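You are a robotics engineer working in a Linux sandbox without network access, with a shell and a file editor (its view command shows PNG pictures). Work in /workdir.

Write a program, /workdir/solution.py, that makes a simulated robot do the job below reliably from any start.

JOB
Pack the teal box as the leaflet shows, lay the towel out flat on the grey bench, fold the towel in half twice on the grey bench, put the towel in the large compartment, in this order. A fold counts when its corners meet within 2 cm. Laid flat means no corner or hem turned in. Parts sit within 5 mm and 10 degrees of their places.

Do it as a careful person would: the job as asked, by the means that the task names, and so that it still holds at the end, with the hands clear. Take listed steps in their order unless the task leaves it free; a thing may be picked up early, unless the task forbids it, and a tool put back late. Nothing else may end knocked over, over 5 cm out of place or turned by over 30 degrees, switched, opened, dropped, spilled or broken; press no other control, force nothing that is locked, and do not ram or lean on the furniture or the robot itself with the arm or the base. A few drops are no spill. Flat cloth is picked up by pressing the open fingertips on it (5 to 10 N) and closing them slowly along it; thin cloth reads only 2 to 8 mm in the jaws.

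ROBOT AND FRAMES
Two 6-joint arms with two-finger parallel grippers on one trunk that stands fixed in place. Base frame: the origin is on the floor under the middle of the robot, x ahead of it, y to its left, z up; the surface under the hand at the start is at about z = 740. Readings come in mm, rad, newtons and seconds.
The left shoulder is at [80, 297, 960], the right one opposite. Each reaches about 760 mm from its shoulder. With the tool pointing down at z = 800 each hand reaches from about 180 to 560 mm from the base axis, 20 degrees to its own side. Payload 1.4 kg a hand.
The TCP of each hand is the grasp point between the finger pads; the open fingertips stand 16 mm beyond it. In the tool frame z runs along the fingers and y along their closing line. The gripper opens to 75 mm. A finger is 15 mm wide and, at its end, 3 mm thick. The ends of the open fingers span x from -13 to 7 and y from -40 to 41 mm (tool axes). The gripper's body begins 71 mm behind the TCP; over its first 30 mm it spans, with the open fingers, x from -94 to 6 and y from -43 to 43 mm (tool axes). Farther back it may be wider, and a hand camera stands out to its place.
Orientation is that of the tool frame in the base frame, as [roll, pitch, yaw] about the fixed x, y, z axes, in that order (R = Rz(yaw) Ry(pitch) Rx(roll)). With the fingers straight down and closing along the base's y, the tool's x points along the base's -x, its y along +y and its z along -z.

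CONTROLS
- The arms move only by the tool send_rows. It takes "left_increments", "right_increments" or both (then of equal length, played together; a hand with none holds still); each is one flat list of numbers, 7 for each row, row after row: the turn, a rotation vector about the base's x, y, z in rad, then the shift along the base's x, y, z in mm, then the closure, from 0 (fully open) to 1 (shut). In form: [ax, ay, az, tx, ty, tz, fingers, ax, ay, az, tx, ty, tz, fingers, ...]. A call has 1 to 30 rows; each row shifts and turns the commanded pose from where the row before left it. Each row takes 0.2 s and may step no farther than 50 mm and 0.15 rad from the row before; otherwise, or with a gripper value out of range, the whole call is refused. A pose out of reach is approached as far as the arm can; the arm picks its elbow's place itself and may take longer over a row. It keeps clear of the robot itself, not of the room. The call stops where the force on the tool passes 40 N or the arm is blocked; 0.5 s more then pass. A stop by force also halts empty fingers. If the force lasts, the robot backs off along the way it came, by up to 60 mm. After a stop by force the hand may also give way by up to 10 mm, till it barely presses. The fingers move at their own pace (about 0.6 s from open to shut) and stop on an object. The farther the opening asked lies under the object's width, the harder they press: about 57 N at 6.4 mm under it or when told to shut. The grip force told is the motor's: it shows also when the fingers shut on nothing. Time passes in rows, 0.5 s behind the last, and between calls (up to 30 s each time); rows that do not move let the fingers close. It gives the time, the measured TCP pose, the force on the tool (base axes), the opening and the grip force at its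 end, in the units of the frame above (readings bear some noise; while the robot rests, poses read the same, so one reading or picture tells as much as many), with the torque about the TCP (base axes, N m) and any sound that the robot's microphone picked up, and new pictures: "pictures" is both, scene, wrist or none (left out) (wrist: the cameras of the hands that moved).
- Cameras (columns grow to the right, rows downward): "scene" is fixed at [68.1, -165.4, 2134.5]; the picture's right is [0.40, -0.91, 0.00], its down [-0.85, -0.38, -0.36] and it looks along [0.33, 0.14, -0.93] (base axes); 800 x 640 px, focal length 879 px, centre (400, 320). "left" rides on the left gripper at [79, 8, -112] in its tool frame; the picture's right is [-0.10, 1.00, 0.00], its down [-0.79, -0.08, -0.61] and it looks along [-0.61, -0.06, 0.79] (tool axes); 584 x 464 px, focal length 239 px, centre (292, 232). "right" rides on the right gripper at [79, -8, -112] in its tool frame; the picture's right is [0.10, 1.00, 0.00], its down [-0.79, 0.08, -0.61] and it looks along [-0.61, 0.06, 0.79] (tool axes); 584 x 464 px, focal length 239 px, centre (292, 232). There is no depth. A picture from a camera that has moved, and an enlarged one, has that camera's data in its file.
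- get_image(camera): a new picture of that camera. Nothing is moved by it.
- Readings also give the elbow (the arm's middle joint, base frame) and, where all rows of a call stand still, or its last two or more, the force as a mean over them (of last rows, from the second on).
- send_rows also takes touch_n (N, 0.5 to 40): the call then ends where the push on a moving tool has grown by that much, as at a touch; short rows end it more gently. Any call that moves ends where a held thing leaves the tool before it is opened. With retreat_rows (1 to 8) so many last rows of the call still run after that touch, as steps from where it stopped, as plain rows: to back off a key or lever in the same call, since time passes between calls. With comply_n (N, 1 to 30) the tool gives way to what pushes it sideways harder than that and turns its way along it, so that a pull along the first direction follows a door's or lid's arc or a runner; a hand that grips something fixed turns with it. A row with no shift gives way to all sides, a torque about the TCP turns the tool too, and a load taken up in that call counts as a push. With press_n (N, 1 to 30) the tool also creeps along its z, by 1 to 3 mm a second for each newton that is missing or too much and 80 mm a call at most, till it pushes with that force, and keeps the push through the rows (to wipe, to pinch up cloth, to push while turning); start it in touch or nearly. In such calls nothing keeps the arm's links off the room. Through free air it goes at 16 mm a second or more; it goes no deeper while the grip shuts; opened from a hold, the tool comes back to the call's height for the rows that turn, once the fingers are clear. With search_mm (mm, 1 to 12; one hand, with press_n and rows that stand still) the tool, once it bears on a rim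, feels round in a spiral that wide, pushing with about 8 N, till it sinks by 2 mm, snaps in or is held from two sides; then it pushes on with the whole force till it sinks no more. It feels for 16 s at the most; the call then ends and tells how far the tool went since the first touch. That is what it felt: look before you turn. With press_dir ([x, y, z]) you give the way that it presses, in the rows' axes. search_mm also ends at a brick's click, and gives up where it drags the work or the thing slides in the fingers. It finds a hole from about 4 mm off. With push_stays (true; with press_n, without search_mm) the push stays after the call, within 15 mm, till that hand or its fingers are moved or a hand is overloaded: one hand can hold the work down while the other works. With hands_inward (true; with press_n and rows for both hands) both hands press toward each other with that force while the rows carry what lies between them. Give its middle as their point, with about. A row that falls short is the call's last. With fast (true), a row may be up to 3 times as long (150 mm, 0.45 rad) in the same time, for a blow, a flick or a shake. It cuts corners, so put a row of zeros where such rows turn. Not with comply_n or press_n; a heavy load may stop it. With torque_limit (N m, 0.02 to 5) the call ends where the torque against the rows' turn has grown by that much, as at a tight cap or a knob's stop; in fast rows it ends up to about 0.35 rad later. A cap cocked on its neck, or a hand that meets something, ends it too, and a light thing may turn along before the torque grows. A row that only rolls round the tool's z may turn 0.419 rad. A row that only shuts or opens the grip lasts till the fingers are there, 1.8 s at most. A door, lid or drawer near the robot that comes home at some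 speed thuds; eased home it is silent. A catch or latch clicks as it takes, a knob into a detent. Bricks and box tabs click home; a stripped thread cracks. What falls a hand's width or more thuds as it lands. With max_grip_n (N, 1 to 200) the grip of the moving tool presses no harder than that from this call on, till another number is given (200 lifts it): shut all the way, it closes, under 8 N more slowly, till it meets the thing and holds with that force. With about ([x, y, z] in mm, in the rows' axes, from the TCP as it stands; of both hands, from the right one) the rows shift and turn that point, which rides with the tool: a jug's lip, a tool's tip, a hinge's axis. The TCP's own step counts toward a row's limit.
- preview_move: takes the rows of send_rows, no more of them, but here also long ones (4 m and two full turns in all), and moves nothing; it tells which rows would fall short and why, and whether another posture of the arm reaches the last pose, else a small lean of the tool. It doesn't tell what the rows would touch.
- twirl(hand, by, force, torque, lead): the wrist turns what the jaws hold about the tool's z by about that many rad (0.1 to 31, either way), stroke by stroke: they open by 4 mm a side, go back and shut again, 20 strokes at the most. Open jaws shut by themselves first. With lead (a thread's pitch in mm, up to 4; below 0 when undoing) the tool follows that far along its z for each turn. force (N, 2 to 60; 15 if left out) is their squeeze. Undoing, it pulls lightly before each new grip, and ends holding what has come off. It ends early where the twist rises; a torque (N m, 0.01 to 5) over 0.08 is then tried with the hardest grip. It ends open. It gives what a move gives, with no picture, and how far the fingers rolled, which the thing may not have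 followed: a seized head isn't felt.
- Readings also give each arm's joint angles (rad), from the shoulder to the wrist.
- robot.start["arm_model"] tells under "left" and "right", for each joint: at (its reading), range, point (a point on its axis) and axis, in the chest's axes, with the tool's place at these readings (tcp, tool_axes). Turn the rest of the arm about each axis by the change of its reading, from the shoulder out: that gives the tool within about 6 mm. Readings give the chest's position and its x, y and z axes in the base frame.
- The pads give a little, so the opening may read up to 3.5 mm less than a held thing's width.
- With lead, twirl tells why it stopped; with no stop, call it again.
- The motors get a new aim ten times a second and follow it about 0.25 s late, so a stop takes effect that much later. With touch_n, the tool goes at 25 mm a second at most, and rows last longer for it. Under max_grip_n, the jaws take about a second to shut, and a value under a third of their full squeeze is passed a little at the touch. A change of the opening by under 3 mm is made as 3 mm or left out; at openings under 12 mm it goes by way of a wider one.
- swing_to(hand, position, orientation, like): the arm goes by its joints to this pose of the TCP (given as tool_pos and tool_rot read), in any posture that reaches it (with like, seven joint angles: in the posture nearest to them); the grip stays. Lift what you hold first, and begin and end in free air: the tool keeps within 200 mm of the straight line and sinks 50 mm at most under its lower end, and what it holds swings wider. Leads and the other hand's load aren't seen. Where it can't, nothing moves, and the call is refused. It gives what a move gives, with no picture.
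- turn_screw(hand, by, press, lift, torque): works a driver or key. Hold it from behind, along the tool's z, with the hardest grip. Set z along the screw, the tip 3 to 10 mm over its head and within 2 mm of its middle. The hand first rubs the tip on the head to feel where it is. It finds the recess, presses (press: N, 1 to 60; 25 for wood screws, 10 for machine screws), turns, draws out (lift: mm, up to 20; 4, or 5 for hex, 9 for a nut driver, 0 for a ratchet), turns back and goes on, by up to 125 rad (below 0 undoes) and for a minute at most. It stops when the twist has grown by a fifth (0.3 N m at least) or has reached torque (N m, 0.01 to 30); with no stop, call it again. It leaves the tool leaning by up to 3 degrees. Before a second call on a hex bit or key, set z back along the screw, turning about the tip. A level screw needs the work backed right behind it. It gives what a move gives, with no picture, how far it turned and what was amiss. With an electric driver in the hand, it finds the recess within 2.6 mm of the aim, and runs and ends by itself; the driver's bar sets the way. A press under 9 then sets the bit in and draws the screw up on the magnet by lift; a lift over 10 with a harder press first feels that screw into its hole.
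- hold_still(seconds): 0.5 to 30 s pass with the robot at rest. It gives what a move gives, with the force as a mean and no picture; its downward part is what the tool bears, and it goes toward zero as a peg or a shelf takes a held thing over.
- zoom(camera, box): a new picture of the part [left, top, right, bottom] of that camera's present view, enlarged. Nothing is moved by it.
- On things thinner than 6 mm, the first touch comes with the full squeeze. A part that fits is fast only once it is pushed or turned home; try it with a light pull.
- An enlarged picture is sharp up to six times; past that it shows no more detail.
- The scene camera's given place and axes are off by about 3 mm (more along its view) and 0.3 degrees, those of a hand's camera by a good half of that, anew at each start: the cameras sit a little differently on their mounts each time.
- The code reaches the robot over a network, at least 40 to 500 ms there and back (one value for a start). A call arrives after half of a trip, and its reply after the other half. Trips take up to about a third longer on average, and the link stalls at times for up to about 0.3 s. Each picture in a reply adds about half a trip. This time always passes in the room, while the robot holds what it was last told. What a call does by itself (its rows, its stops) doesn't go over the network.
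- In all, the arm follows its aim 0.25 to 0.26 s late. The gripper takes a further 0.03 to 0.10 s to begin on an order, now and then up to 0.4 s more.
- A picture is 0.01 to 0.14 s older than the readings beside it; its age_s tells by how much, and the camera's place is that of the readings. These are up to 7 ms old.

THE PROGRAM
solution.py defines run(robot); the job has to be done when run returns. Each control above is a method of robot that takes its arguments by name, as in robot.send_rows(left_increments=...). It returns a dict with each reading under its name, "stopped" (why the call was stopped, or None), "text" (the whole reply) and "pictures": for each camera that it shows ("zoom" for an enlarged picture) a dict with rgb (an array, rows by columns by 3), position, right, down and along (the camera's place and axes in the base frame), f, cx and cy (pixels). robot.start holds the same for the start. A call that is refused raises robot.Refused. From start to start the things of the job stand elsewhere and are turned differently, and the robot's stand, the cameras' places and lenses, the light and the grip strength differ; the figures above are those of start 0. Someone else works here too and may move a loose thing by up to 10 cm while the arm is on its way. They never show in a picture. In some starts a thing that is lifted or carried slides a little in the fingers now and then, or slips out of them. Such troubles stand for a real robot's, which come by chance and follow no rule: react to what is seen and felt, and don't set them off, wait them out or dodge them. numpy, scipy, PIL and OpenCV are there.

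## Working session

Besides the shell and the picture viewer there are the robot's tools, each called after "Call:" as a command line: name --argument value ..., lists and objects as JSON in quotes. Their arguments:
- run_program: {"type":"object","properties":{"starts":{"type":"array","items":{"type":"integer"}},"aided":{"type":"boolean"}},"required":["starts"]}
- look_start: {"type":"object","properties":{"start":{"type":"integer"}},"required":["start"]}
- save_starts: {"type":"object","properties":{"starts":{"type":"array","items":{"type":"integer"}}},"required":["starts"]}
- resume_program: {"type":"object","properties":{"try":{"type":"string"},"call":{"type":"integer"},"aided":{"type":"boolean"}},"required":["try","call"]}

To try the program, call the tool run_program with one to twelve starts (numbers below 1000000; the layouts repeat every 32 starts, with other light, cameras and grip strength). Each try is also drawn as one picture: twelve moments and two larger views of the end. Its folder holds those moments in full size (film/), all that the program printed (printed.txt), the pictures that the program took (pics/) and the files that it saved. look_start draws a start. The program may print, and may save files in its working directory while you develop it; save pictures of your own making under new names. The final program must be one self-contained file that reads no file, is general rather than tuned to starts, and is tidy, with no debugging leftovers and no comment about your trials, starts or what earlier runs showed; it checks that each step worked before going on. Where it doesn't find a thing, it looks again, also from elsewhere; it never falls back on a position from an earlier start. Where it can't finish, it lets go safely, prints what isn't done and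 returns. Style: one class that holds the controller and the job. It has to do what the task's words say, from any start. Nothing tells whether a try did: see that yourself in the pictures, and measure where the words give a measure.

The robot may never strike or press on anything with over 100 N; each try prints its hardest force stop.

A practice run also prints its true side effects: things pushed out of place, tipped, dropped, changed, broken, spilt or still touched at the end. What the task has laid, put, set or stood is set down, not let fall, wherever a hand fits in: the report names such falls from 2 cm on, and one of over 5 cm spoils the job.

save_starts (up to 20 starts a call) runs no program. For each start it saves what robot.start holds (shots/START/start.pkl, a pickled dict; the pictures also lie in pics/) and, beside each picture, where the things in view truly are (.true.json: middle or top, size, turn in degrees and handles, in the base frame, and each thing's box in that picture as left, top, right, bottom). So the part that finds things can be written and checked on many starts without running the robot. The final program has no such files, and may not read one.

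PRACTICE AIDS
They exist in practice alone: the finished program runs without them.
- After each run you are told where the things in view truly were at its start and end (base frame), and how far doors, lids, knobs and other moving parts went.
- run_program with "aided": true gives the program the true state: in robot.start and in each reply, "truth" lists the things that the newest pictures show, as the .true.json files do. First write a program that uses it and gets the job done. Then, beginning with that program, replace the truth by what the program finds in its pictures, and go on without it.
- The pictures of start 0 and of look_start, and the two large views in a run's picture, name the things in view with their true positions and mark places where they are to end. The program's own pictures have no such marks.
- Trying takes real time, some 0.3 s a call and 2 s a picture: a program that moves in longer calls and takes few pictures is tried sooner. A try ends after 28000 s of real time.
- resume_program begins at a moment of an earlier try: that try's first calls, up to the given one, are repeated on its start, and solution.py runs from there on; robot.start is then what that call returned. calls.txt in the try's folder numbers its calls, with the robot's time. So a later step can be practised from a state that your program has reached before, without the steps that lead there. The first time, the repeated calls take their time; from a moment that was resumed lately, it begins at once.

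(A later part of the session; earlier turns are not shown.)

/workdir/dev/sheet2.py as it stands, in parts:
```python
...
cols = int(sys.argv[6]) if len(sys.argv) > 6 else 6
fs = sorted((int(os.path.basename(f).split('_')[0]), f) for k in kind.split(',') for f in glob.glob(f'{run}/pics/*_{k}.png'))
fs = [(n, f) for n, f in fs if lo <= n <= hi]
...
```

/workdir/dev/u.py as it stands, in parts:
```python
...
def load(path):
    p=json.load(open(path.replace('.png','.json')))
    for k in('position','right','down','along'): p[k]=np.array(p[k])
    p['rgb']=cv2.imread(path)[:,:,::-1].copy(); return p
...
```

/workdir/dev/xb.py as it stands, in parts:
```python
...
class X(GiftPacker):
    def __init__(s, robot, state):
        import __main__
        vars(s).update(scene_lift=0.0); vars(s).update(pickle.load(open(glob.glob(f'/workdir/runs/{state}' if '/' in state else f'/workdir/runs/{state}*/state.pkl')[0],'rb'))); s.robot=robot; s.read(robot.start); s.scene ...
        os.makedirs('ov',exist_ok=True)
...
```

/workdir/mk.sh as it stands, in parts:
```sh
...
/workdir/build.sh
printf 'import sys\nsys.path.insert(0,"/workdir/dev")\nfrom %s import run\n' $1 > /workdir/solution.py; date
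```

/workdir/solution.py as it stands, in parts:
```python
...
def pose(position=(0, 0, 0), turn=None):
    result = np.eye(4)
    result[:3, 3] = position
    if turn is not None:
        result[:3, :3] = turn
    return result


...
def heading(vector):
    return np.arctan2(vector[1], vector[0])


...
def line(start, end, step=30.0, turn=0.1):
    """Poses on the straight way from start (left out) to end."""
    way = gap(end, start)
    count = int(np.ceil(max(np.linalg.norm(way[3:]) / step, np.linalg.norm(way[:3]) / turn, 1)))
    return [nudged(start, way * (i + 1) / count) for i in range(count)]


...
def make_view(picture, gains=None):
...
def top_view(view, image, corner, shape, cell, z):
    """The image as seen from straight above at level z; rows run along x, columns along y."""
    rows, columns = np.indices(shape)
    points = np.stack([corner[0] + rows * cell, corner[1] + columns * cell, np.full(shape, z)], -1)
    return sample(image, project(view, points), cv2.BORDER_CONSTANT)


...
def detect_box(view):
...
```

View /tmp/a.png

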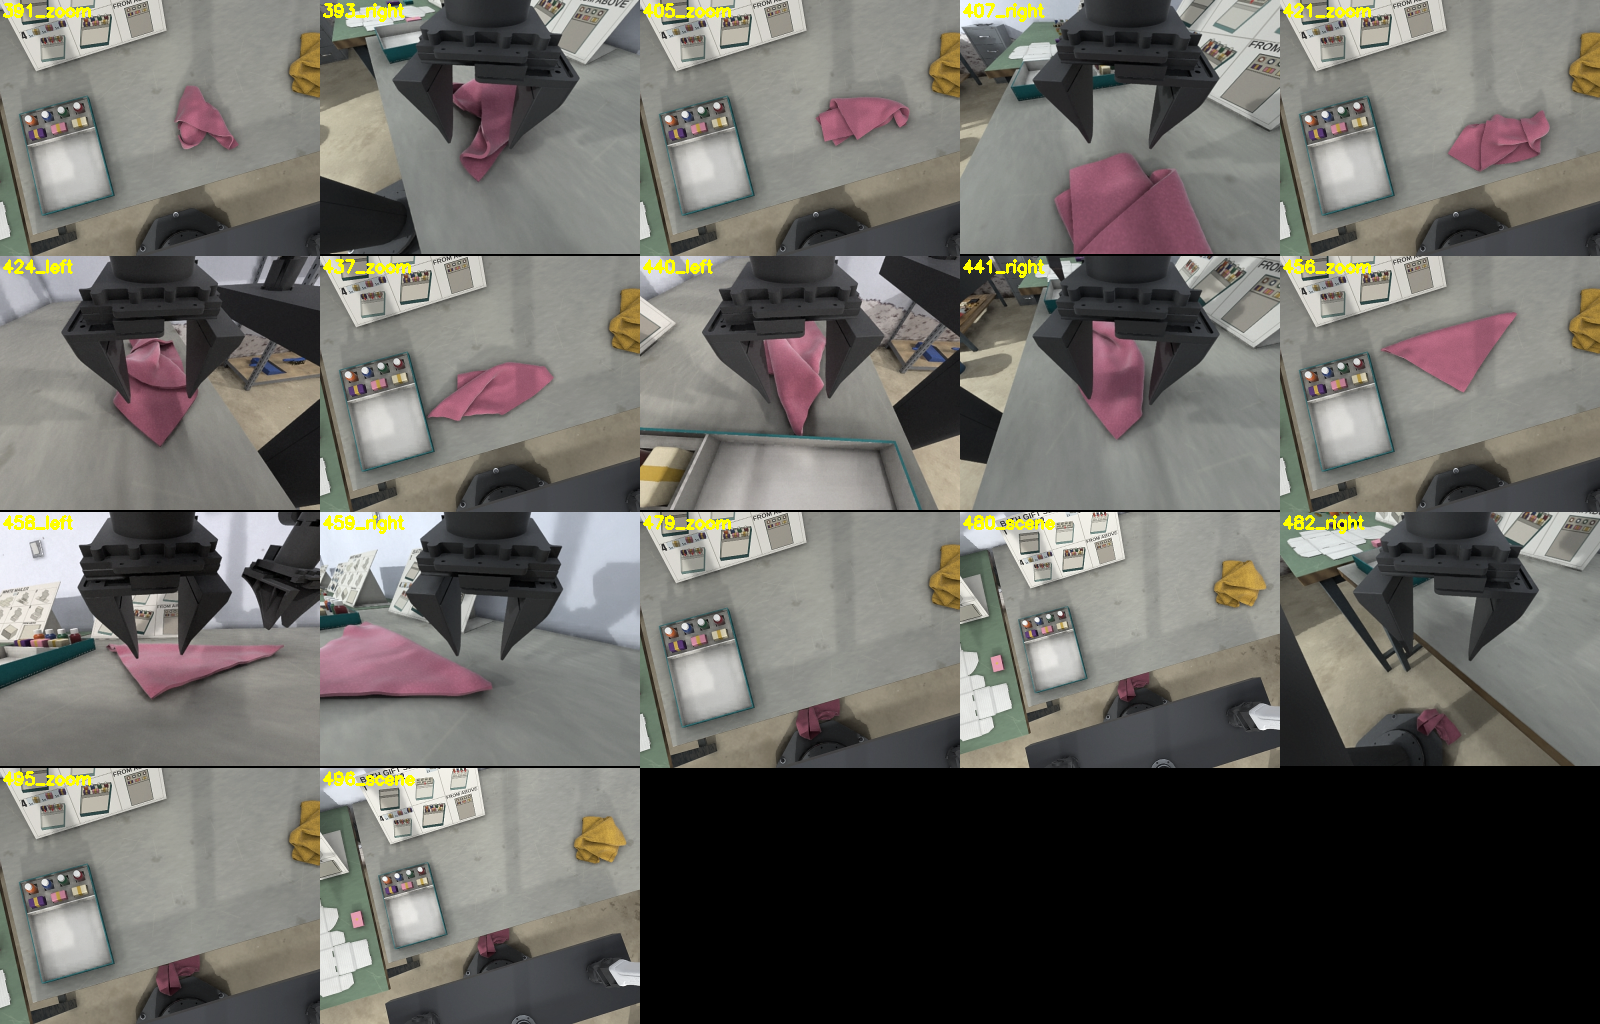

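View /tmp/b.png

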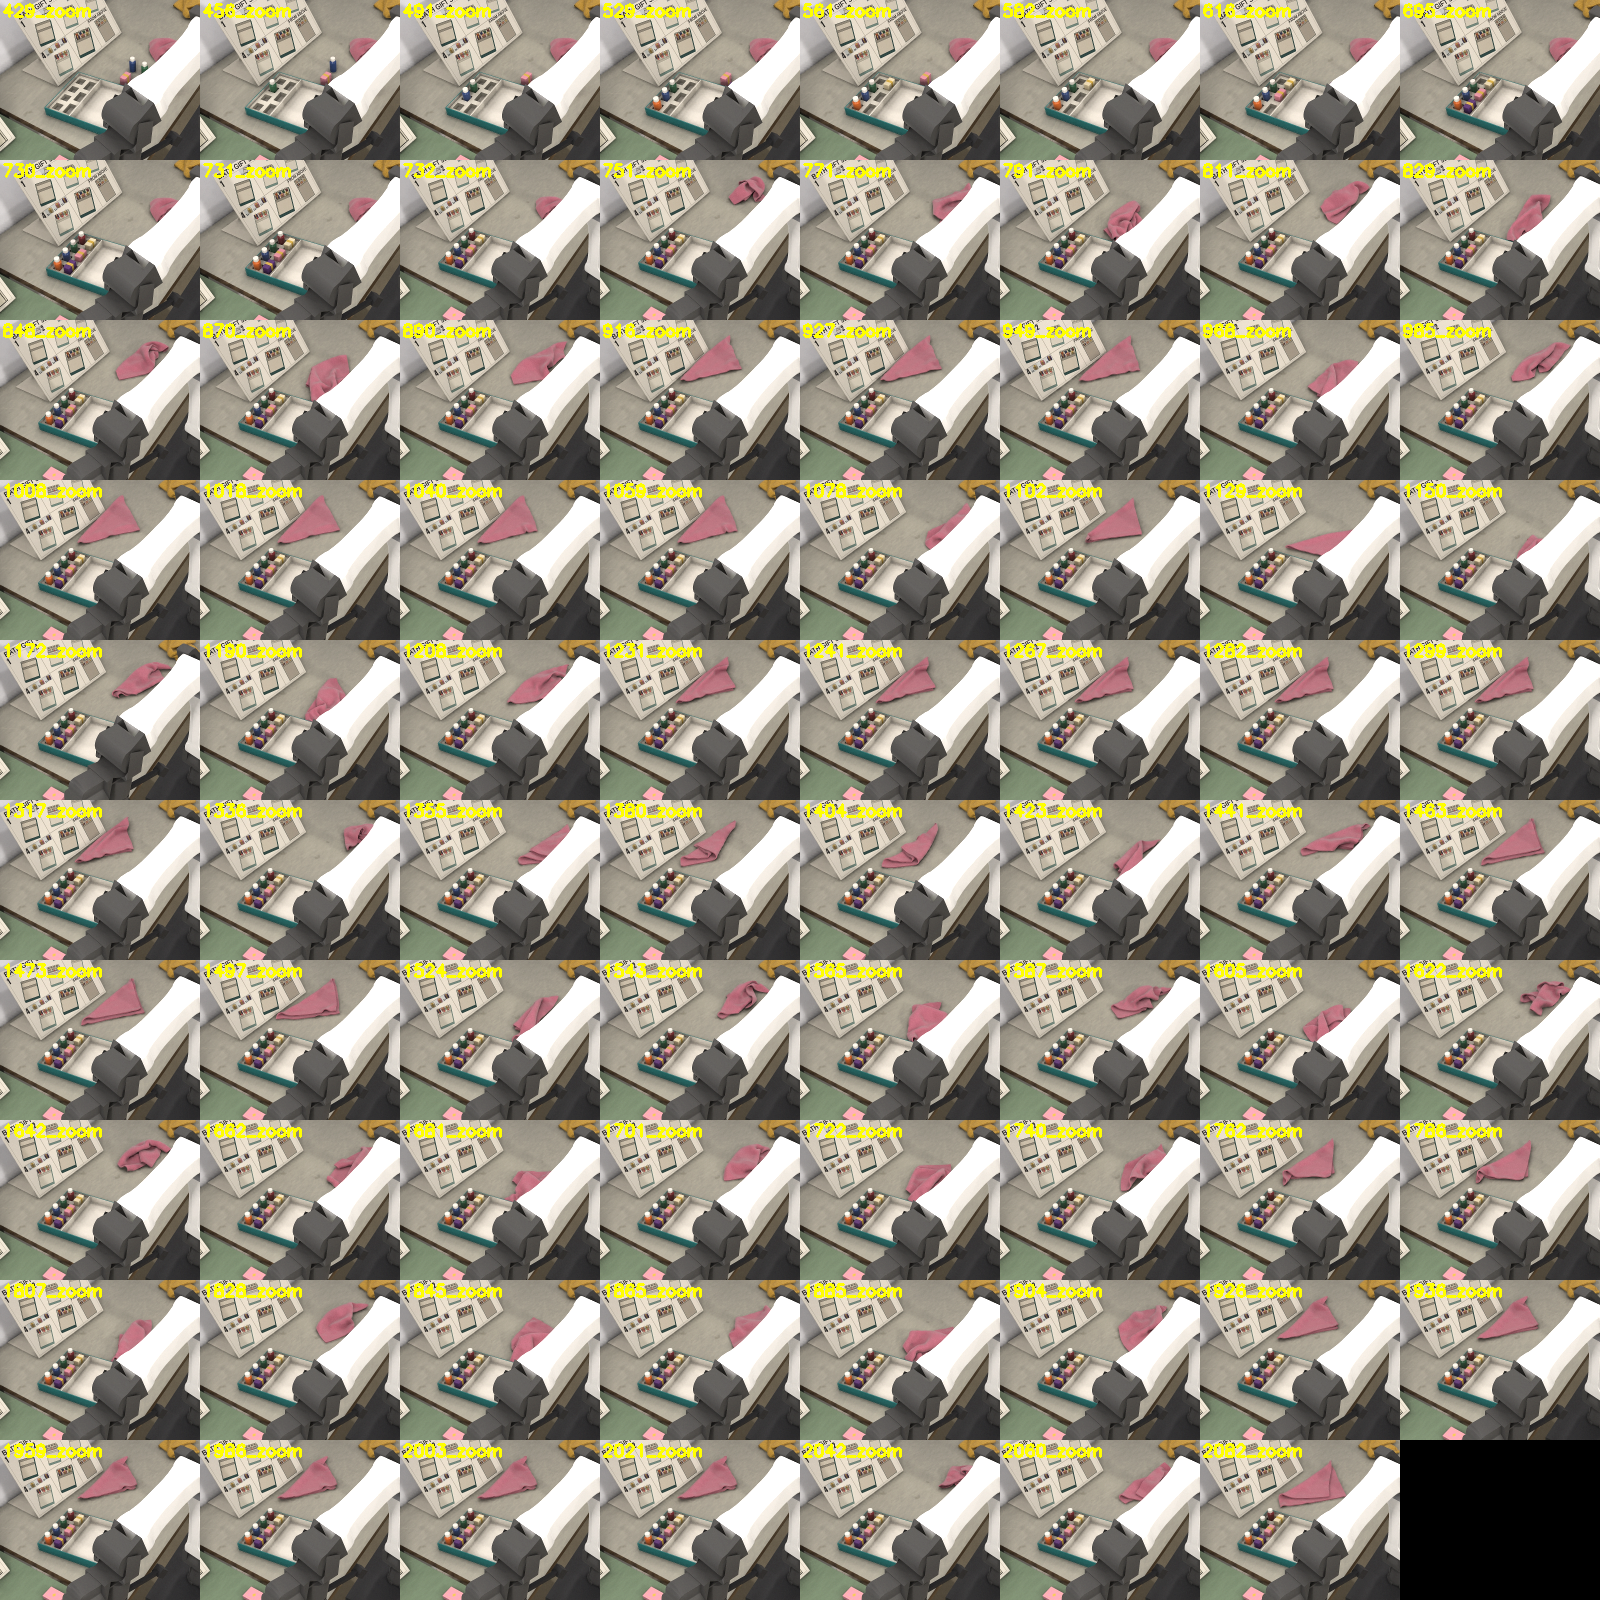

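View /tmp/c.png

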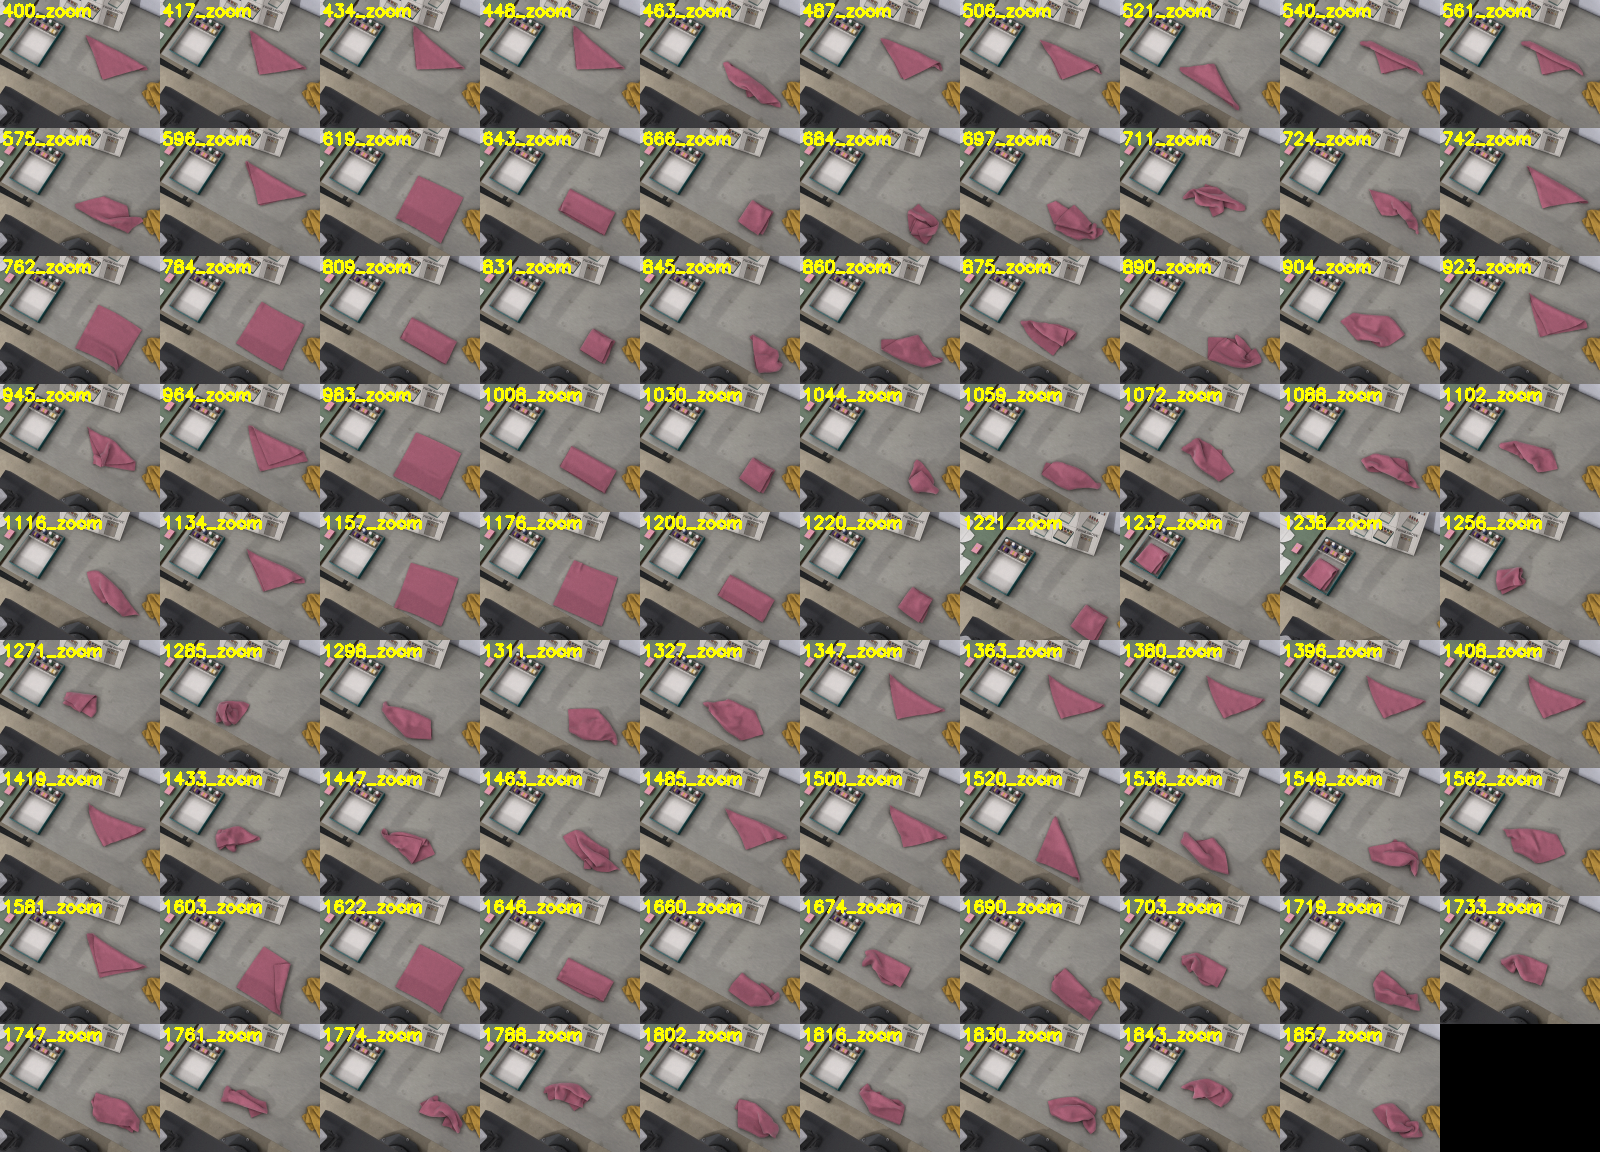

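```bash
cd /workdir; cat > dev/an1.py <<'EOF'
import sys, glob, os, cv2, numpy as np, json, importlib.util
spec = importlib.util.spec_from_file_location('S', '/workdir/solution.py'); S = importlib.util.module_from_spec(spec); spec.loader.exec_module(S)
def pic(f):
    d = json.load(open(f[:-4] + '.json')); d['rgb'] = cv2.imread(f)[..., ::-1].copy(); return d
def files(run, kind):
    return sorted((int(os.path.basename(f).split('_')[0]), f) for k in kind.split(',') for f in glob.glob(f'{run}/pics/*_{k}.png'))
if __name__ == '__main__':
    tiles = []
    for s in (80, 72, 67, 42, 62, 93, 95, 92, 66, 69, 71, 90):
        run = f'runs/066_start{s}'
        v = S.make_view(pic(files(run, 'scene')[1][1]))
        sc, b = S.detect_box(v)
        print(s, b[:2, 3].round(), np.round(S.heading(b[:, 0]) / S.DEG), v.pose[:3, 3].round())
        c = np.array([100, -450.]); im = np.uint8(np.clip(S.top_view(v, v.image, c, (350, 450), 2.0, 740) * 1.3, 0, 255))[::-1, ::-1, ::-1].copy()
        for dx, col in ((-195, (0, 0, 255)), (215, (0, 255, 0))):
            r = int(349 - (b[0, 3] + dx - 100) / 2); cv2.line(im, (250, r), (330, r), col, 1)
        cv2.putText(im, f'{s} {b[0,3]:.0f}', (300, 20), 0, .7, (0, 255, 255), 2); tiles.append(im)
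    cv2.imwrite('/tmp/a.png', np.vstack([np.hstack(tiles[i:i + 4]) for i in range(0, 12, 4)]))
    tiles = []
    for s in (42, 62, 93, 95, 92, 66, 69, 71, 90):
        run = f'runs/066_start{s}'
        n, f = files(run, 'left')[-1]
        print(s, [(n, os.path.basename(f)) for n, f in files(run, 'left,right,zoom')[-12:]])
EOF
python3 dev/an1.py
```

```text
80 [492. 278.] 0.0 [ 268.   63. 1866.]
72 [531. 287.] -4.0 [ -84.  901. 1612.]
67 [492. 470.] 0.0 [ 266.  -20. 1814.]
42 [441. 377.] 0.0 [ 191.  921. 1148.]
62 [345. 419.] 0.0 [  -8. -396. 1667.]
93 [393. 278.] 0.0 [  76. -140. 1823.]
95 [333. 377.] 0.0 [  38. -164. 1783.]
92 [495. 326.] 0.0 [ 297. -190. 1818.]
66 [390. 428.] 0.0 [ 230.  177. 1841.]
69 [435. 425.] 0.0 [ 106.  363. 2163.]
71 [390. 329.] 0.0 [  76.  -96. 1800.]
90 [435. 332.] 0.0 [ 176.  181. 1800.]
42 [(1807, '1807_right.png'), (1811, '1811_right.png'), (1813, '1813_right.png'), (1816, '1816_zoom.png'), (1818, '1818_right.png'), (1821, '1821_zoom.png'), (1823, '1823_left.png'), (1839, '1839_zoom.png'), (1841, '1841_right.png'), (1844, '1844_zoom.png'), (1846, '1846_left.png'), (1849, '1849_zoom.png')]
62 [(1358, '1358_right.png'), (1367, '1367_right.png'), (1371, '1371_right.png'), (1373, '1373_right.png'), (1376, '1376_zoom.png'), (1378, '1378_right.png'), (1381, '1381_zoom.png'), (1383, '1383_left.png'), (1399, '1399_zoom.png'), (1400, '1400_zoom.png'), (1402, '1402_left.png'), (1405, '1405_zoom.png')]
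93 [(554, '554_zoom.png'), (556, '556_right.png'), (567, '567_right.png'), (571, '571_right.png'), (574, '574_right.png'), (577, '577_zoom.png'), (578, '578_zoom.png'), (580, '580_left.png'), (594, '594_zoom.png'), (595, '595_zoom.png'), (597, '597_left.png'), (600, '600_zoom.png')]
95 [(907, '907_zoom.png'), (909, '909_right.png'), (917, '917_right.png'), (921, '921_right.png'), (923, '923_right.png'), (926, '926_zoom.png'), (927, '927_zoom.png'), (929, '929_left.png'), (944, '944_zoom.png'), (945, '945_zoom.png'), (947, '947_left.png'), (950, '950_zoom.png')]
92 [(912, '912_zoom.png'), (914, '914_right.png'), (923, '923_right.png'), (927, '927_right.png'), (929, '929_right.png'), (932, '932_zoom.png'), (933, '933_zoom.png'), (935, '935_left.png'), (949, '949_zoom.png'), (950, '950_zoom.png'), (952, '952_left.png'), (955, '955_zoom.png')]
66 [(864, '864_zoom.png'), (866, '866_right.png'), (874, '874_right.png'), (878, '878_right.png'), (880, '880_right.png'), (883, '883_zoom.png'), (884, '884_zoom.png'), (886, '886_left.png'), (902, '902_zoom.png'), (903, '903_zoom.png'), (906, '906_left.png'), (909, '909_zoom.png')]
69 [(1101, '1101_zoom.png'), (1103, '1103_right.png'), (1111, '1111_right.png'), (1115, '1115_right.png'), (1117, '1117_right.png'), (1120, '1120_zoom.png'), (1121, '1121_zoom.png'), (1123, '1123_left.png'), (1138, '1138_zoom.png'), (1139, '1139_zoom.png'), (1141, '1141_left.png'), (1144, '1144_zoom.png')]
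71 [(866, '866_zoom.png'), (868, '868_right.png'), (876, '876_right.png'), (880, '880_right.png'), (882, '882_right.png'), (885, '885_zoom.png'), (886, '886_zoom.png'), (888, '888_left.png'), (903, '903_zoom.png'), (904, '904_zoom.png'), (906, '906_left.png'), (909, '909_zoom.png')]
90 [(626, '626_zoom.png'), (628, '628_right.png'), (636, '636_right.png'), (640, '640_right.png'), (642, '642_right.png'), (645, '645_zoom.png'), (646, '646_zoom.png'), (648, '648_left.png'), (663, '663_zoom.png'), (664, '664_zoom.png'), (666, '666_left.png'), (669, '669_zoom.png')]
```

View /tmp/a.png

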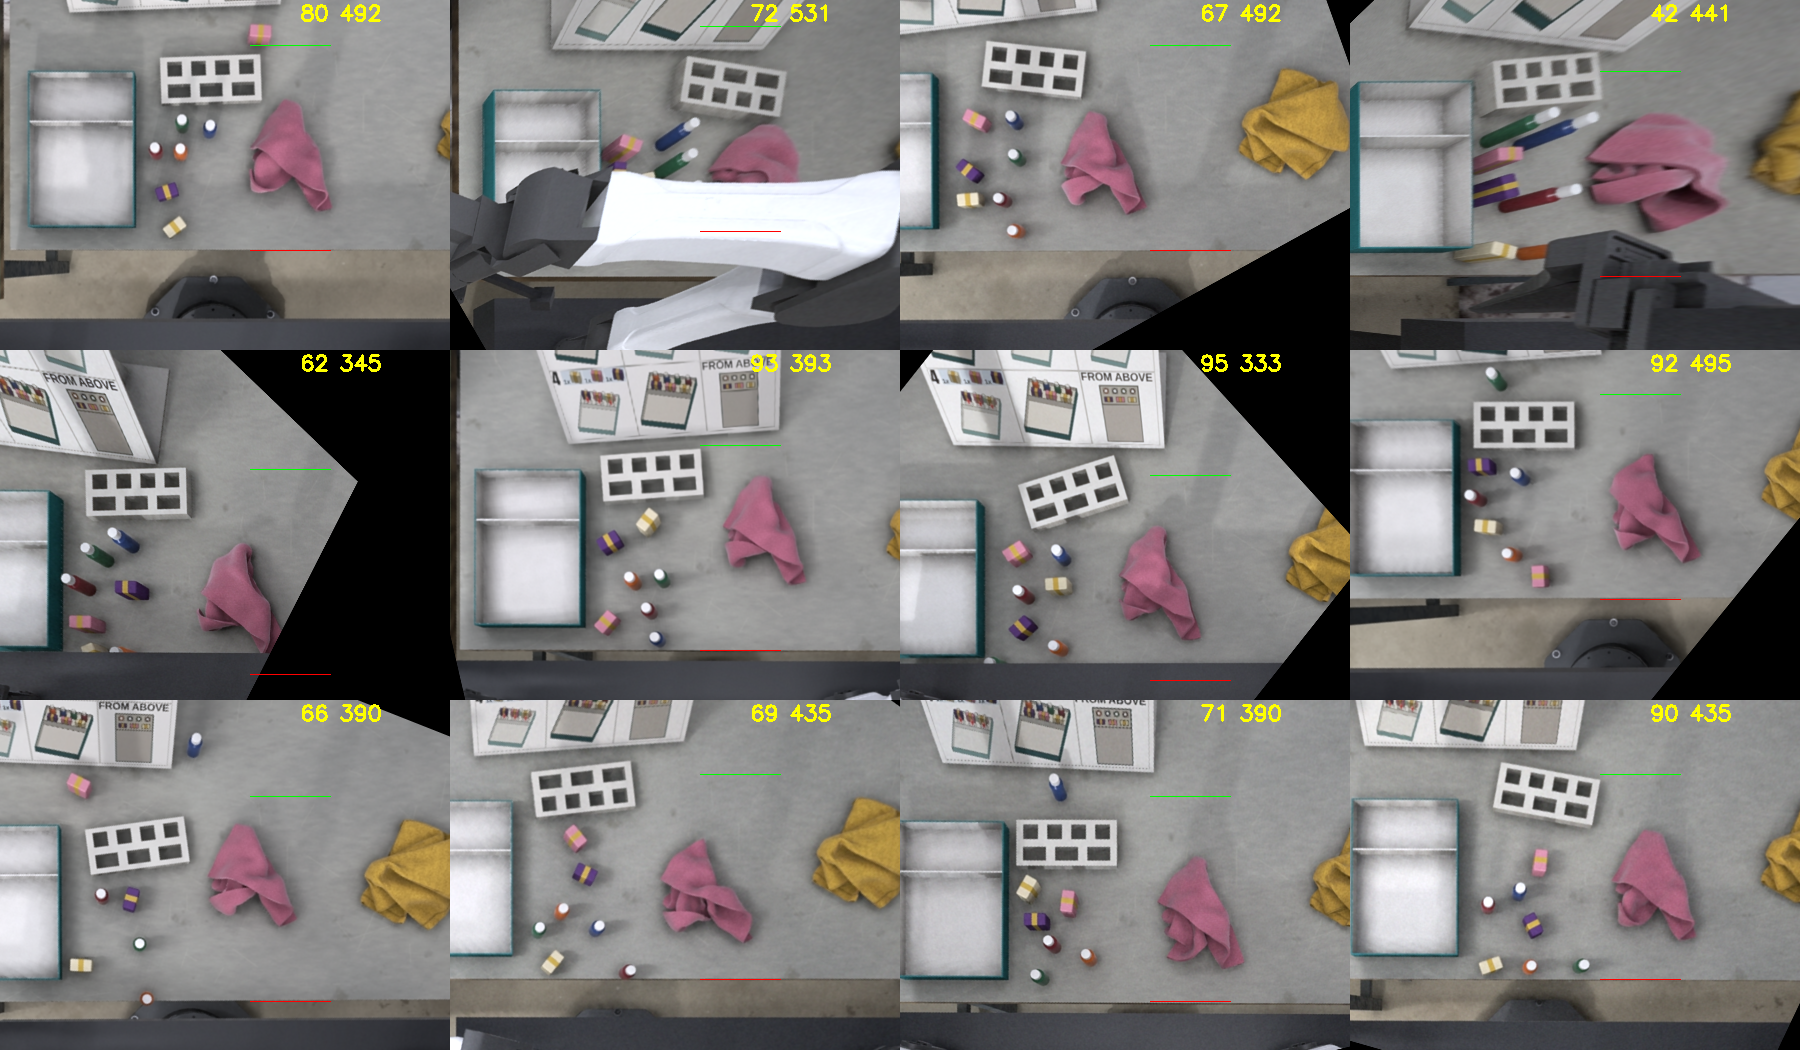

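```bash
cd /workdir; cat src/f_see.py; cat src/g_pack.py | sed -n 150,261p
```

```text
    # ------------------------------------------------------------ seeing

    def scene_view(self, points=None):
        """A picture of the scene camera, enlarged so that it just holds the points."""
        if points is None:
            view = self.scene = make_view(self.robot.get_image(camera='scene')['pictures']['scene'])
        else:
            pixels, whole = project(self.scene, points), self.scene.size
            size = whole * np.clip(((pixels.max(0) - pixels.min(0)) / whole).max(), 1 / 6, 1)
            low = np.clip((pixels.max(0) + pixels.min(0) - size) / 2, 0, whole - size)
            reply = self.robot.zoom(camera='scene', box=[round(v) for v in (*low, *(low + size))])
            view = make_view(reply['pictures']['zoom'], self.scene.gains)
            self.truth = reply.get('truth')  #dbg
        view.pose[2, 3] += self.scene_lift
        return view

    def known(self, but=None):
        return [thing for thing in self.things.values()
                if thing.pose is not None and thing is not but]

    def relocate(self, thing, frame):
        """Note a thing's new pose; what is seated in it goes along."""
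        for other in self.known(thing):
            if other.seated and thing in (self.box, self.inlay):
                other.pose = frame @ np.linalg.inv(thing.pose) @ other.pose
        thing.pose = frame

    def support(self, x, y):
        """The level that a part rests on at this place, or None off the bench."""
        local = transform(np.linalg.inv(self.box.pose), (x, y, BENCH))
        if local[1] > BOX_SIZE[1] / 2 + 60 or not PLATE_FRONT - 30 < x < self.box.pose[0, 3] + 430:
            return None
        if (np.abs(local[:2]) > np.array(BOX_SIZE[:2]) / 2).any():
            return BENCH
        return BENCH + FLOOR + SIZES['inlay'][2] * (self.inlay.seated and local[0] > DIVIDER_X)

    def track(self, view, thing, frame, doubt, tries=1):
        """Fit a thing near the given pose; returns the share of its edges found, and its pose."""
        blocks = [block for other in self.known(thing) for block in solid_blocks(other)]
        reach = np.clip(8 * view.focal / np.linalg.norm(frame[:3, 3] - view.pose[:3, 3]), 5, 14)
        fit = register(view, [new_thing(thing.name, thing.kind, frame)], [doubt], blocks=blocks,
                       reach=reach, tries=tries)
        self.note('track', thing.name, fit.counts[0], fit.shares[0], fit.poses[0][:3, 3], gap(fit.poses[0], frame)[3:])  #dbg
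        return fit.shares[0] * (fit.counts[0] >= 25), fit.poses[0]

    def sightings(self, view, thing):
        """Fits of a thing in a picture: where it was, then where it may have got to."""
        if thing.pose is not None:
            yield self.track(view, thing, thing.pose, spread(0.01, 2, 2, 0.01))
        if thing.kind == 'box':
            score, frame = detect_box(view)
        elif thing.kind == 'inlay':
            score, frame = max((detect_inlay(view, BENCH + lift) for lift in (0, BOX_SIZE[2])),
                               key=lambda match: match[0])
        else:
            score, frame = detect_part(view, thing, self.support)
        self.note('find', thing.name, float(score))  #dbg
        if score > (0.4 if thing.kind == 'inlay' else 0.1):
            yield self.track(view, thing, frame, spread(0.01, 5, 4, 0.01), 3)
            if thing is not self.box:
                share, frame = self.track(view, thing, frame, spread(15, 8, 6, 10), 25)
                yield share - 0.15, frame

    def find(self, view, thing):
        """Look for a thing in a picture, and note its pose if it is there."""
        best, found = 0.4 if thing.kind in ('box', 'inlay') else 0.55, None
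        for share, frame in self.sightings(view, thing):
            if share > best:
                best, found = share + 0.05, frame
            if best > 0.85:
                break
        if found is not None and thing.pose is None:
            thing.pose = found
        elif found is not None:
            self.relocate(thing, found)
        return found is not None

    def confirm(self, view, thing):
        """Whether the picture shows a thing in its place."""
        if thing is self.box or not (thing is self.inlay or self.inlay.seated):
            return False
        share, frame = self.track(view, thing, self.goal(thing), spread(0.01, 1, 1, 0.01))
        if share > (0.5 if thing.seated else 0.8):
            thing.pose, thing.seated = frame, True
        return share > (0.5 if thing.seated else 0.8)

    def find_box(self):
        """Find the box, and by its size in the picture how high the scene camera truly is."""
        if not self.look_around(lambda view: self.find(view, self.box)):
            raise Setback('the teal box is not in sight')
        view = self.scene_view(transform(self.box.pose, block_corners((0, 0, 20), (200, 150, 30))))
        share, frame = self.track(view, self.box, self.box.pose, spread(0.01, 1, 6, 6), 4)
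        if share > 0.7:
            self.scene_lift += BENCH - frame[2, 3]
            self.box.pose = shifted(frame, UP * (BENCH - frame[2, 3]))
            self.scene_view()
        self.site = self.box.pose[:2, 3]

    def survey(self):
        """With the arms aside, find where everything is now."""
        self.park()
        if self.box.pose is None:
            self.find_box()
        area = block_corners((65, -200, 30), (255, 320, 30))
        view = self.scene_view(transform(self.box.pose, area))
        lost = []
        for thing in self.things.values():
            if not self.confirm(view, thing) and not self.find(view, thing):
                lost += [] if thing.seated else [thing]
            elif thing.seated:
                thing.seated = self.is_seated(thing)
        if lost:
            whole = self.scene_view()
            lost = [thing for thing in lost if not self.find(whole, thing)]
        if self.box in lost:
            raise Setback('the teal box is not in sight')
        for thing in lost:
            thing.pose = None
        self.cloth = cloth_map(view, 'towel', self.known())
        self.ground |= footprint(np.vstack([
            transform(frame, block_corners(centre, half)) for thing in self.known()
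            for frame, centre, half in solid_blocks(thing)]))

    def camera(self, arm, errors):
        return self.modelled_tool(arm, errors) @ pose(errors[9:]) @ arm.mount

    def hand_view(self, arm, gains=None):
        reply = self.robot.get_image(camera=arm.hand)
        view = make_view(reply['pictures'][arm.hand], gains)
        self.truth = reply.get('truth')  #dbg
        view.pose = self.tool(arm) @ pose(arm.errors[9:]) @ arm.mount
        ride(view, hand_blocks(self.tool(arm), arm.width))
        return view

    def look(self, arm, loose=None, learn=False, tries=1):
        """Correct the tool's pose by what its camera sees, and the poses of the loose things.

        Returns the picture and, for each thing in it, the share of its edges that was found.
        """
        view, loose = self.hand_view(arm), loose or {}
        if arm.held:
            self.see_hold(arm, view)
        view.pose = self.camera(arm, arm.errors)
        slopes = jacobian(lambda errors: self.camera(arm, errors), arm.errors)
        doubt = slopes @ arm.doubt @ slopes.T + spread(0.3, 0.3, 1.0, 0.8)
        things = self.known(arm.held and arm.held.thing)
        flat, small = spread(0.01, 0.15, 0.4, 0.01), spread(0.3, 1.5, 0.7, 0.5)
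        spreads = [loose.get(thing.name, flat if thing.kind in ('box', 'inlay') else small)
                   for thing in things]
        for tries in (tries, tries + 8):
            fit = register(view, things, spreads, doubt, reach=8 if tries == 1 else 14, tries=tries)
            if (fit.shares > 0.45)[fit.counts >= 25].all():
                break
        shares = {thing.name: share for thing, share, count in zip(things, fit.shares, fit.counts)
                  if count >= 25}
        self.note('look', arm.hand, fit.step / np.r_[DEG, DEG, DEG, 1, 1, 1], {t.name: (int(c), round(float(s), 2)) for t, s, c in zip(things, fit.shares, fit.counts) if c})  #dbg
        if fit.shares @ fit.counts < max(0.4 * fit.counts.sum(), 50):
            return view, {}
        view.pose = nudged(view.pose, fit.step)
        if learn:
            gain = arm.doubt @ slopes.T @ np.linalg.inv(doubt)
            arm.errors = arm.errors + gain @ fit.step
            arm.doubt = arm.doubt - gain @ (doubt - fit.covariance) @ gain.T
        tool = view.pose @ np.linalg.inv(pose(arm.errors[9:]) @ arm.mount)
        arm.residual = np.linalg.inv(self.modelled_tool(arm, arm.errors)) @ tool
        for thing, frame in zip(things, fit.poses):
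            if thing.name in loose and shares.get(thing.name, 0) > 0.3:
                self.relocate(thing, frame)
        if arm.held:
            arm.held.thing.pose = tool @ arm.held.pose
        self.overlay(view, self.known())  #dbg
        return view, shares

    def overlay(self, view, things):  #dbg
        import os, pickle; os.makedirs('ov', exist_ok=True)  #dbg
        name = f"ov/{self.reply['t']:06.1f}"  #dbg
        T = {t['name'].split()[0]: t for t in self.truth or [] if t['name'].endswith(('bottle', 'soap', 'inlay'))}  #dbg
        for a in self.arms.values():  #dbg
            if a.held and a.held.thing.name in T and 'foam' in T and self.inlay.seated:  #dbg
                h = a.held.thing; self.note('TRUE', h.name, h.pose[:3, 3] - self.inlay.pose[:3, 3] - np.subtract(T[h.name]['centre'], T['foam']['centre']), T[h.name]['centre'][2], T[h.name]['tilt'], np.degrees(np.arccos(abs(h.pose[2, 2]))))  #dbg
        im = cv2.resize(np.uint8(np.clip(view.image[:, :, ::-1] * 1.15, 0, 255)), None, fx=2, fy=2)  #dbg
        for t in things:  #dbg
            blocks = [b for o in things if o is not t for b in solid_blocks(o)] + [(view.pose @ f, c, h) for f, c, h in view.riders[:7]]  #dbg
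            for p, d, c in outlines(t, view):  #dbg
                for u in project(view, p[~hidden(p, view.pose[:3, 3], blocks)]):  #dbg
                    if np.abs(u).max() < 2000: cv2.circle(im, tuple(np.int32(u * 32 + 8)), 12, (0, 255, 255), -1, shift=4)  #dbg
        cv2.imwrite(name + '.jpg', im)  #dbg

    @staticmethod
    def holds(arm):
        return arm.held is not None and abs(arm.width - arm.held.width) < 6

    def see_hold(self, arm, view):
        """Measure how the held thing sits in the fingers; it may have slid."""
        held, tool = arm.held, self.tool(arm)
        if not self.holds(arm):
            raise Setback(f'the {held.thing.name} slipped out of the fingers')
        thing = new_thing(held.thing.name, held.thing.kind, tool @ held.expected)
        blocks = [block for other in self.known(held.thing) for block in solid_blocks(other)]
        fit = register(view, [thing], [held.doubt], blocks=blocks)
        self.note('hold', fit.counts[0], fit.shares[0], gap(fit.poses[0], thing.pose) / np.r_[DEG, DEG, DEG, 1, 1, 1], arm.width)  #dbg
        if fit.shares[0] < 0.6:
            swivel = np.r_[tool[:3, 1], np.cross(tool[:3, 1], thing.pose[:3, 3] - tool[:3, 3])]
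            loose = held.doubt + np.outer(swivel, swivel) * (9 * DEG) ** 2 + spread(0, 0, 0, 7)
            slid = register(view, [thing], [loose], blocks=blocks, tries=14)
            self.note('slid?', slid.counts[0], slid.shares[0], gap(slid.poses[0], thing.pose) / np.r_[DEG, DEG, DEG, 1, 1, 1], slid.score, fit.score)  #dbg
            if slid.shares[0] > max(fit.shares[0] + 0.25, 0.55) and slid.score > fit.score + 15:
                fit, held.expected = slid, np.linalg.inv(tool) @ slid.poses[0]
        if fit.shares[0] > 0.4:
            held.pose = np.linalg.inv(tool) @ fit.poses[0]
        thing.pose = tool @ held.pose
        ride(view, [(frame, centre, np.add(half, 1.5))
                    for frame, centre, half in solid_blocks(thing)])

    def lookouts(self, arm, spots):
        """Tool poses, in reach and above everything, from which the camera sees a spot."""
        found, far = [], 450 if self.box.pose is None else self.box.pose[0, 3] + 150
        for spot, turn, tilt in itertools.product(spots, range(-60, 61, 30), (-10, 10, 30, 45)):
            yaw = heading(spot - arm.base) + turn * DEG
            sight = tool_pose((0, 0, 0), yaw, (tilt + 20) * DEG)[:3, 2]
            tool = tool_pose(spot, yaw, tilt * DEG)
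            tool = shifted(tool, -270 * sight - tool[:3, :3] @ arm.mount[:3, 3])
            tool[2, 3] = max(tool[2, 3], TRAVEL_HEIGHT + 10)
            if PLATE_FRONT + 100 < tool[0, 3] < far and slack(arm, joints_for(arm, tool)) > 8 * DEG:
                found.append(tool)
        return found

    def calibrate(self, arm, pictures=5):
        """Learn how far the arm's readings are off, from the poses where that is least known."""
        def doubt_at(tool):
            q = joints_for(arm, tool)
            posed = Record(**{**vars(arm), 'q': q, 'command': q})
            slopes = jacobian(lambda errors: self.camera(posed, errors), arm.errors)
            return np.diag(slopes @ arm.doubt @ slopes.T) @ np.repeat([150 ** 2, 1], 3)

        def in_sight(tool):
            view = Record(pose=tool @ arm.mount, focal=1.0, centre=np.zeros(2))
            right, down = project(view, marks).T
            return np.sum((np.abs(right) < 1.1) & (-0.9 < down) & (down < -0.15)
                          & (np.linalg.norm(marks - view.pose[:3, 3], axis=1) < 450))

        marks = [thing.pose[:3, 3] for thing in self.known() if thing is not self.box]
        marks = np.vstack([marks, transform(self.box.pose, along_outline(
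            rectangle(0, 0, *BOX_SIZE), 100)[0])])
        tools = sorted(self.lookouts(arm, marks), key=in_sight, reverse=True)
        tools = [tool for tool in tools if in_sight(tool) >= 0.4 * in_sight(tools[0])]
        learned = 0
        for _ in range(min(pictures + 4, len(tools))):
            choice = np.argmax([doubt_at(tool) for tool in tools]) if learned else 0
            with contextlib.suppress(Setback):
                self.travel({arm.hand: tools.pop(choice)})
            learned += bool(self.look(arm, learn=True, tries=(16, 4, 2, 1)[min(learned, 3)])[1])
            self.note('errors', arm.errors / np.r_[[DEG] * 6, [1] * 6], np.sqrt(np.diag(arm.doubt)) / np.r_[[DEG] * 6, [1] * 6])  #dbg
            if learned == pictures:
                break
        if not learned:
            raise Setback(f'the {arm.hand} hand camera does not find the box')
        arm.calibrated = True

    def look_around(self, sought, first=0):
        """What sought finds in a whole picture of the scene or, failing that, of a hand camera.

        The scene is view 0; the search begins with the view given as first.
        """
        found = None if first else sought(self.scene_view())
        stations = collections.deque(itertools.product(HANDS, (300, 500), (-100, 100, 300)))
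        stations.rotate(-first)
        for hand, x, y in stations:
            if found:
                break
            arm = self.arms[hand]
            tools = self.lookouts(arm, [np.array([x, y * SIDES[hand], BENCH])])
            if tools:
                self.park([other for other in HANDS if other != hand])
                easiest = max(tools, key=lambda tool: slack(arm, joints_for(arm, tool)))
                with contextlib.suppress(Setback):
                    self.travel({hand: easiest})
                found = sought(self.hand_view(arm, arm.gains))
        self.park()
        return found
            high, low, foot = (54, 3, 1), (38, 3, 1), -half
            stages = [(27, 3, 1), (27, -3.5, 1), (25, -4, 0.7), (23, -4, 0.35), (17, -3), (9, -1.5)]
        else:
            high, low, foot, stages = (40,), (24,), -half * UP, [(13,)]
        for attempt in range(6):
            for _ in range(4):
                if 'box' not in self.look(arm, loose)[1]:
                    raise Setback('the box is not where it was')
                if np.linalg.norm(gap(thing.pose, at(*high))[3:] * (1, 1, 0.5)) < 6:
                    break
                self.carry_to(arm, at(*high), 10)
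            offset = self.approach(arm, at(*low) @ np.linalg.inv(arm.held.pose), 1.3,
                                   transform(arm.held.pose @ np.linalg.inv(turn), foot))
            for stage in stages:
                off = self.carry_to(arm, shifted(at(*stage), offset), 4) + offset
                self.note('stage', stage, off, self.reply[arm.hand + '_ft_force'])  #dbg
                if off[2] > 8:
                    break
            if off[2] > 4 and attempt in (2, 4) and thing is not self.inlay:
                self.feel_in(arm)
                off = (self.tool(arm) @ arm.held.pose)[:3, 3] - at(*stage)[:3, 3]
                self.note('felt', off, self.reply['stopped'], self.reply['text'][-200:].replace('\n', ' '))  #dbg
            if off[2] < 5:
                off = self.carry_to(arm, at(0), 4)
                self.note('stage', 0, off, self.reply[arm.hand + '_ft_force'])  #dbg
                self.look(arm, loose)
                if np.linalg.norm(gap(thing.pose, at(0))[3:]) < 7 and thing.pose[2, 2] ** 2 > 0.98:
                    return
            self.note('not in', gap(thing.pose, self.goal(thing)))  #dbg
            rise = at(*high)[2, 3] - (self.tool(arm) @ arm.held.pose)[2, 3]
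            self.glide(arm, shifted(self.tool(arm), UP * rise), 6)
        raise Setback(f'the {thing.name} does not go into its place')

    def set_down(self, arm, frame):
        self.travel({arm.hand: shifted(frame @ np.linalg.inv(arm.held.pose), UP * HOVER)})
        for height, step in ((16, 10), (0, 4)):
            self.look(arm)
            off = self.carry_to(arm, shifted(frame, UP * height), step)
        if off[2] > 1:
            self.carry_to(arm, shifted(frame, -2 * UP))

    def let_go(self, arm):
        """Open the fingers just enough and draw the hand up."""
        if arm.held:
            arm.held.thing.pose = self.tool(arm) @ arm.held.pose if self.holds(arm) else None
        arm.held = None
        if arm.opening < arm.width - 3:
            self.set_fingers({arm.hand: arm.width + 11}, 2)
        tool = self.tool(arm)
        if tool[2, 3] < TRAVEL_HEIGHT - 40:
            clear, above = (shifted(tool, lift_of(tool) * share) for share in (0.3, 1))
            self.move({arm.hand: line(tool, clear, 6) + line(clear, above, 15)})

    def put_back(self, arm):
        """Free a hand; what it still holds goes back to where it came from."""
        for _ in range(2):
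            with contextlib.suppress(Setback):
                if self.holds(arm):
                    self.set_down(arm, resting_place(arm.held))
                break
        with contextlib.suppress(Setback):
            self.let_go(arm)

    def seek(self, thing):
        """Look for a thing that is lost; from elsewhere if it twice was not where it seemed."""
        first = max(self.tries[thing.name] - 1, 0)
        if first:
            thing.pose = None
        if thing.pose is None and not self.look_around(lambda view: self.find(view, thing), first):
            raise Setback(f'the {thing.name} is not in sight')

    def advance(self, thing):
        """Make one move with a thing: into its place, or to where that can be done from."""
        move = self.plan_in_reach(thing)
        arm, turn = move.arm, np.linalg.inv(self.goal(thing)) @ move.place
        self.pick(thing, move)
        if not move.final:
            self.set_down(arm, move.place)
            self.let_go(arm)
            return
        self.travel({arm.hand: shifted(move.place @ np.linalg.inv(arm.held.pose), UP * HOVER)})
        self.insert(arm, thing, turn)
        self.let_go(arm)
        thing.pose, thing.seated = self.goal(thing) @ turn, True
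        _, shares = self.look(arm, {'box': SHOVED, thing.name: spread(1.5, 2, 0.7, 3)})
        thing.seated = shares.get(thing.name, 0) > 0.35 and self.is_seated(thing)

    def pack(self):
        """Bring the inlay and then the parts to their places, until a look finds them all there."""
        attempts = collections.Counter()
        while True:
            name = 'box'
            try:
                self.survey()
                missing = [key for key in ('inlay', *LEAFLET) if not self.things[key].seated]
                if not missing:
                    return
                name = min(missing, key=lambda key: (key != 'inlay', attempts[key] // 4))
                for arm in self.arms.values():
                    if not arm.calibrated:
                        self.calibrate(arm)
                        self.survey()
                self.seek(self.things[name])
                self.advance(self.things[name])
            except Setback as setback:
                print(setback)
                self.note('SETBACK', setback)  #dbg
                for arm in self.arms.values():
                    self.put_back(arm)
            attempts[name] += 1
            if attempts[name] > 20:
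                raise Setback(f'the {name} is not in its place')
```

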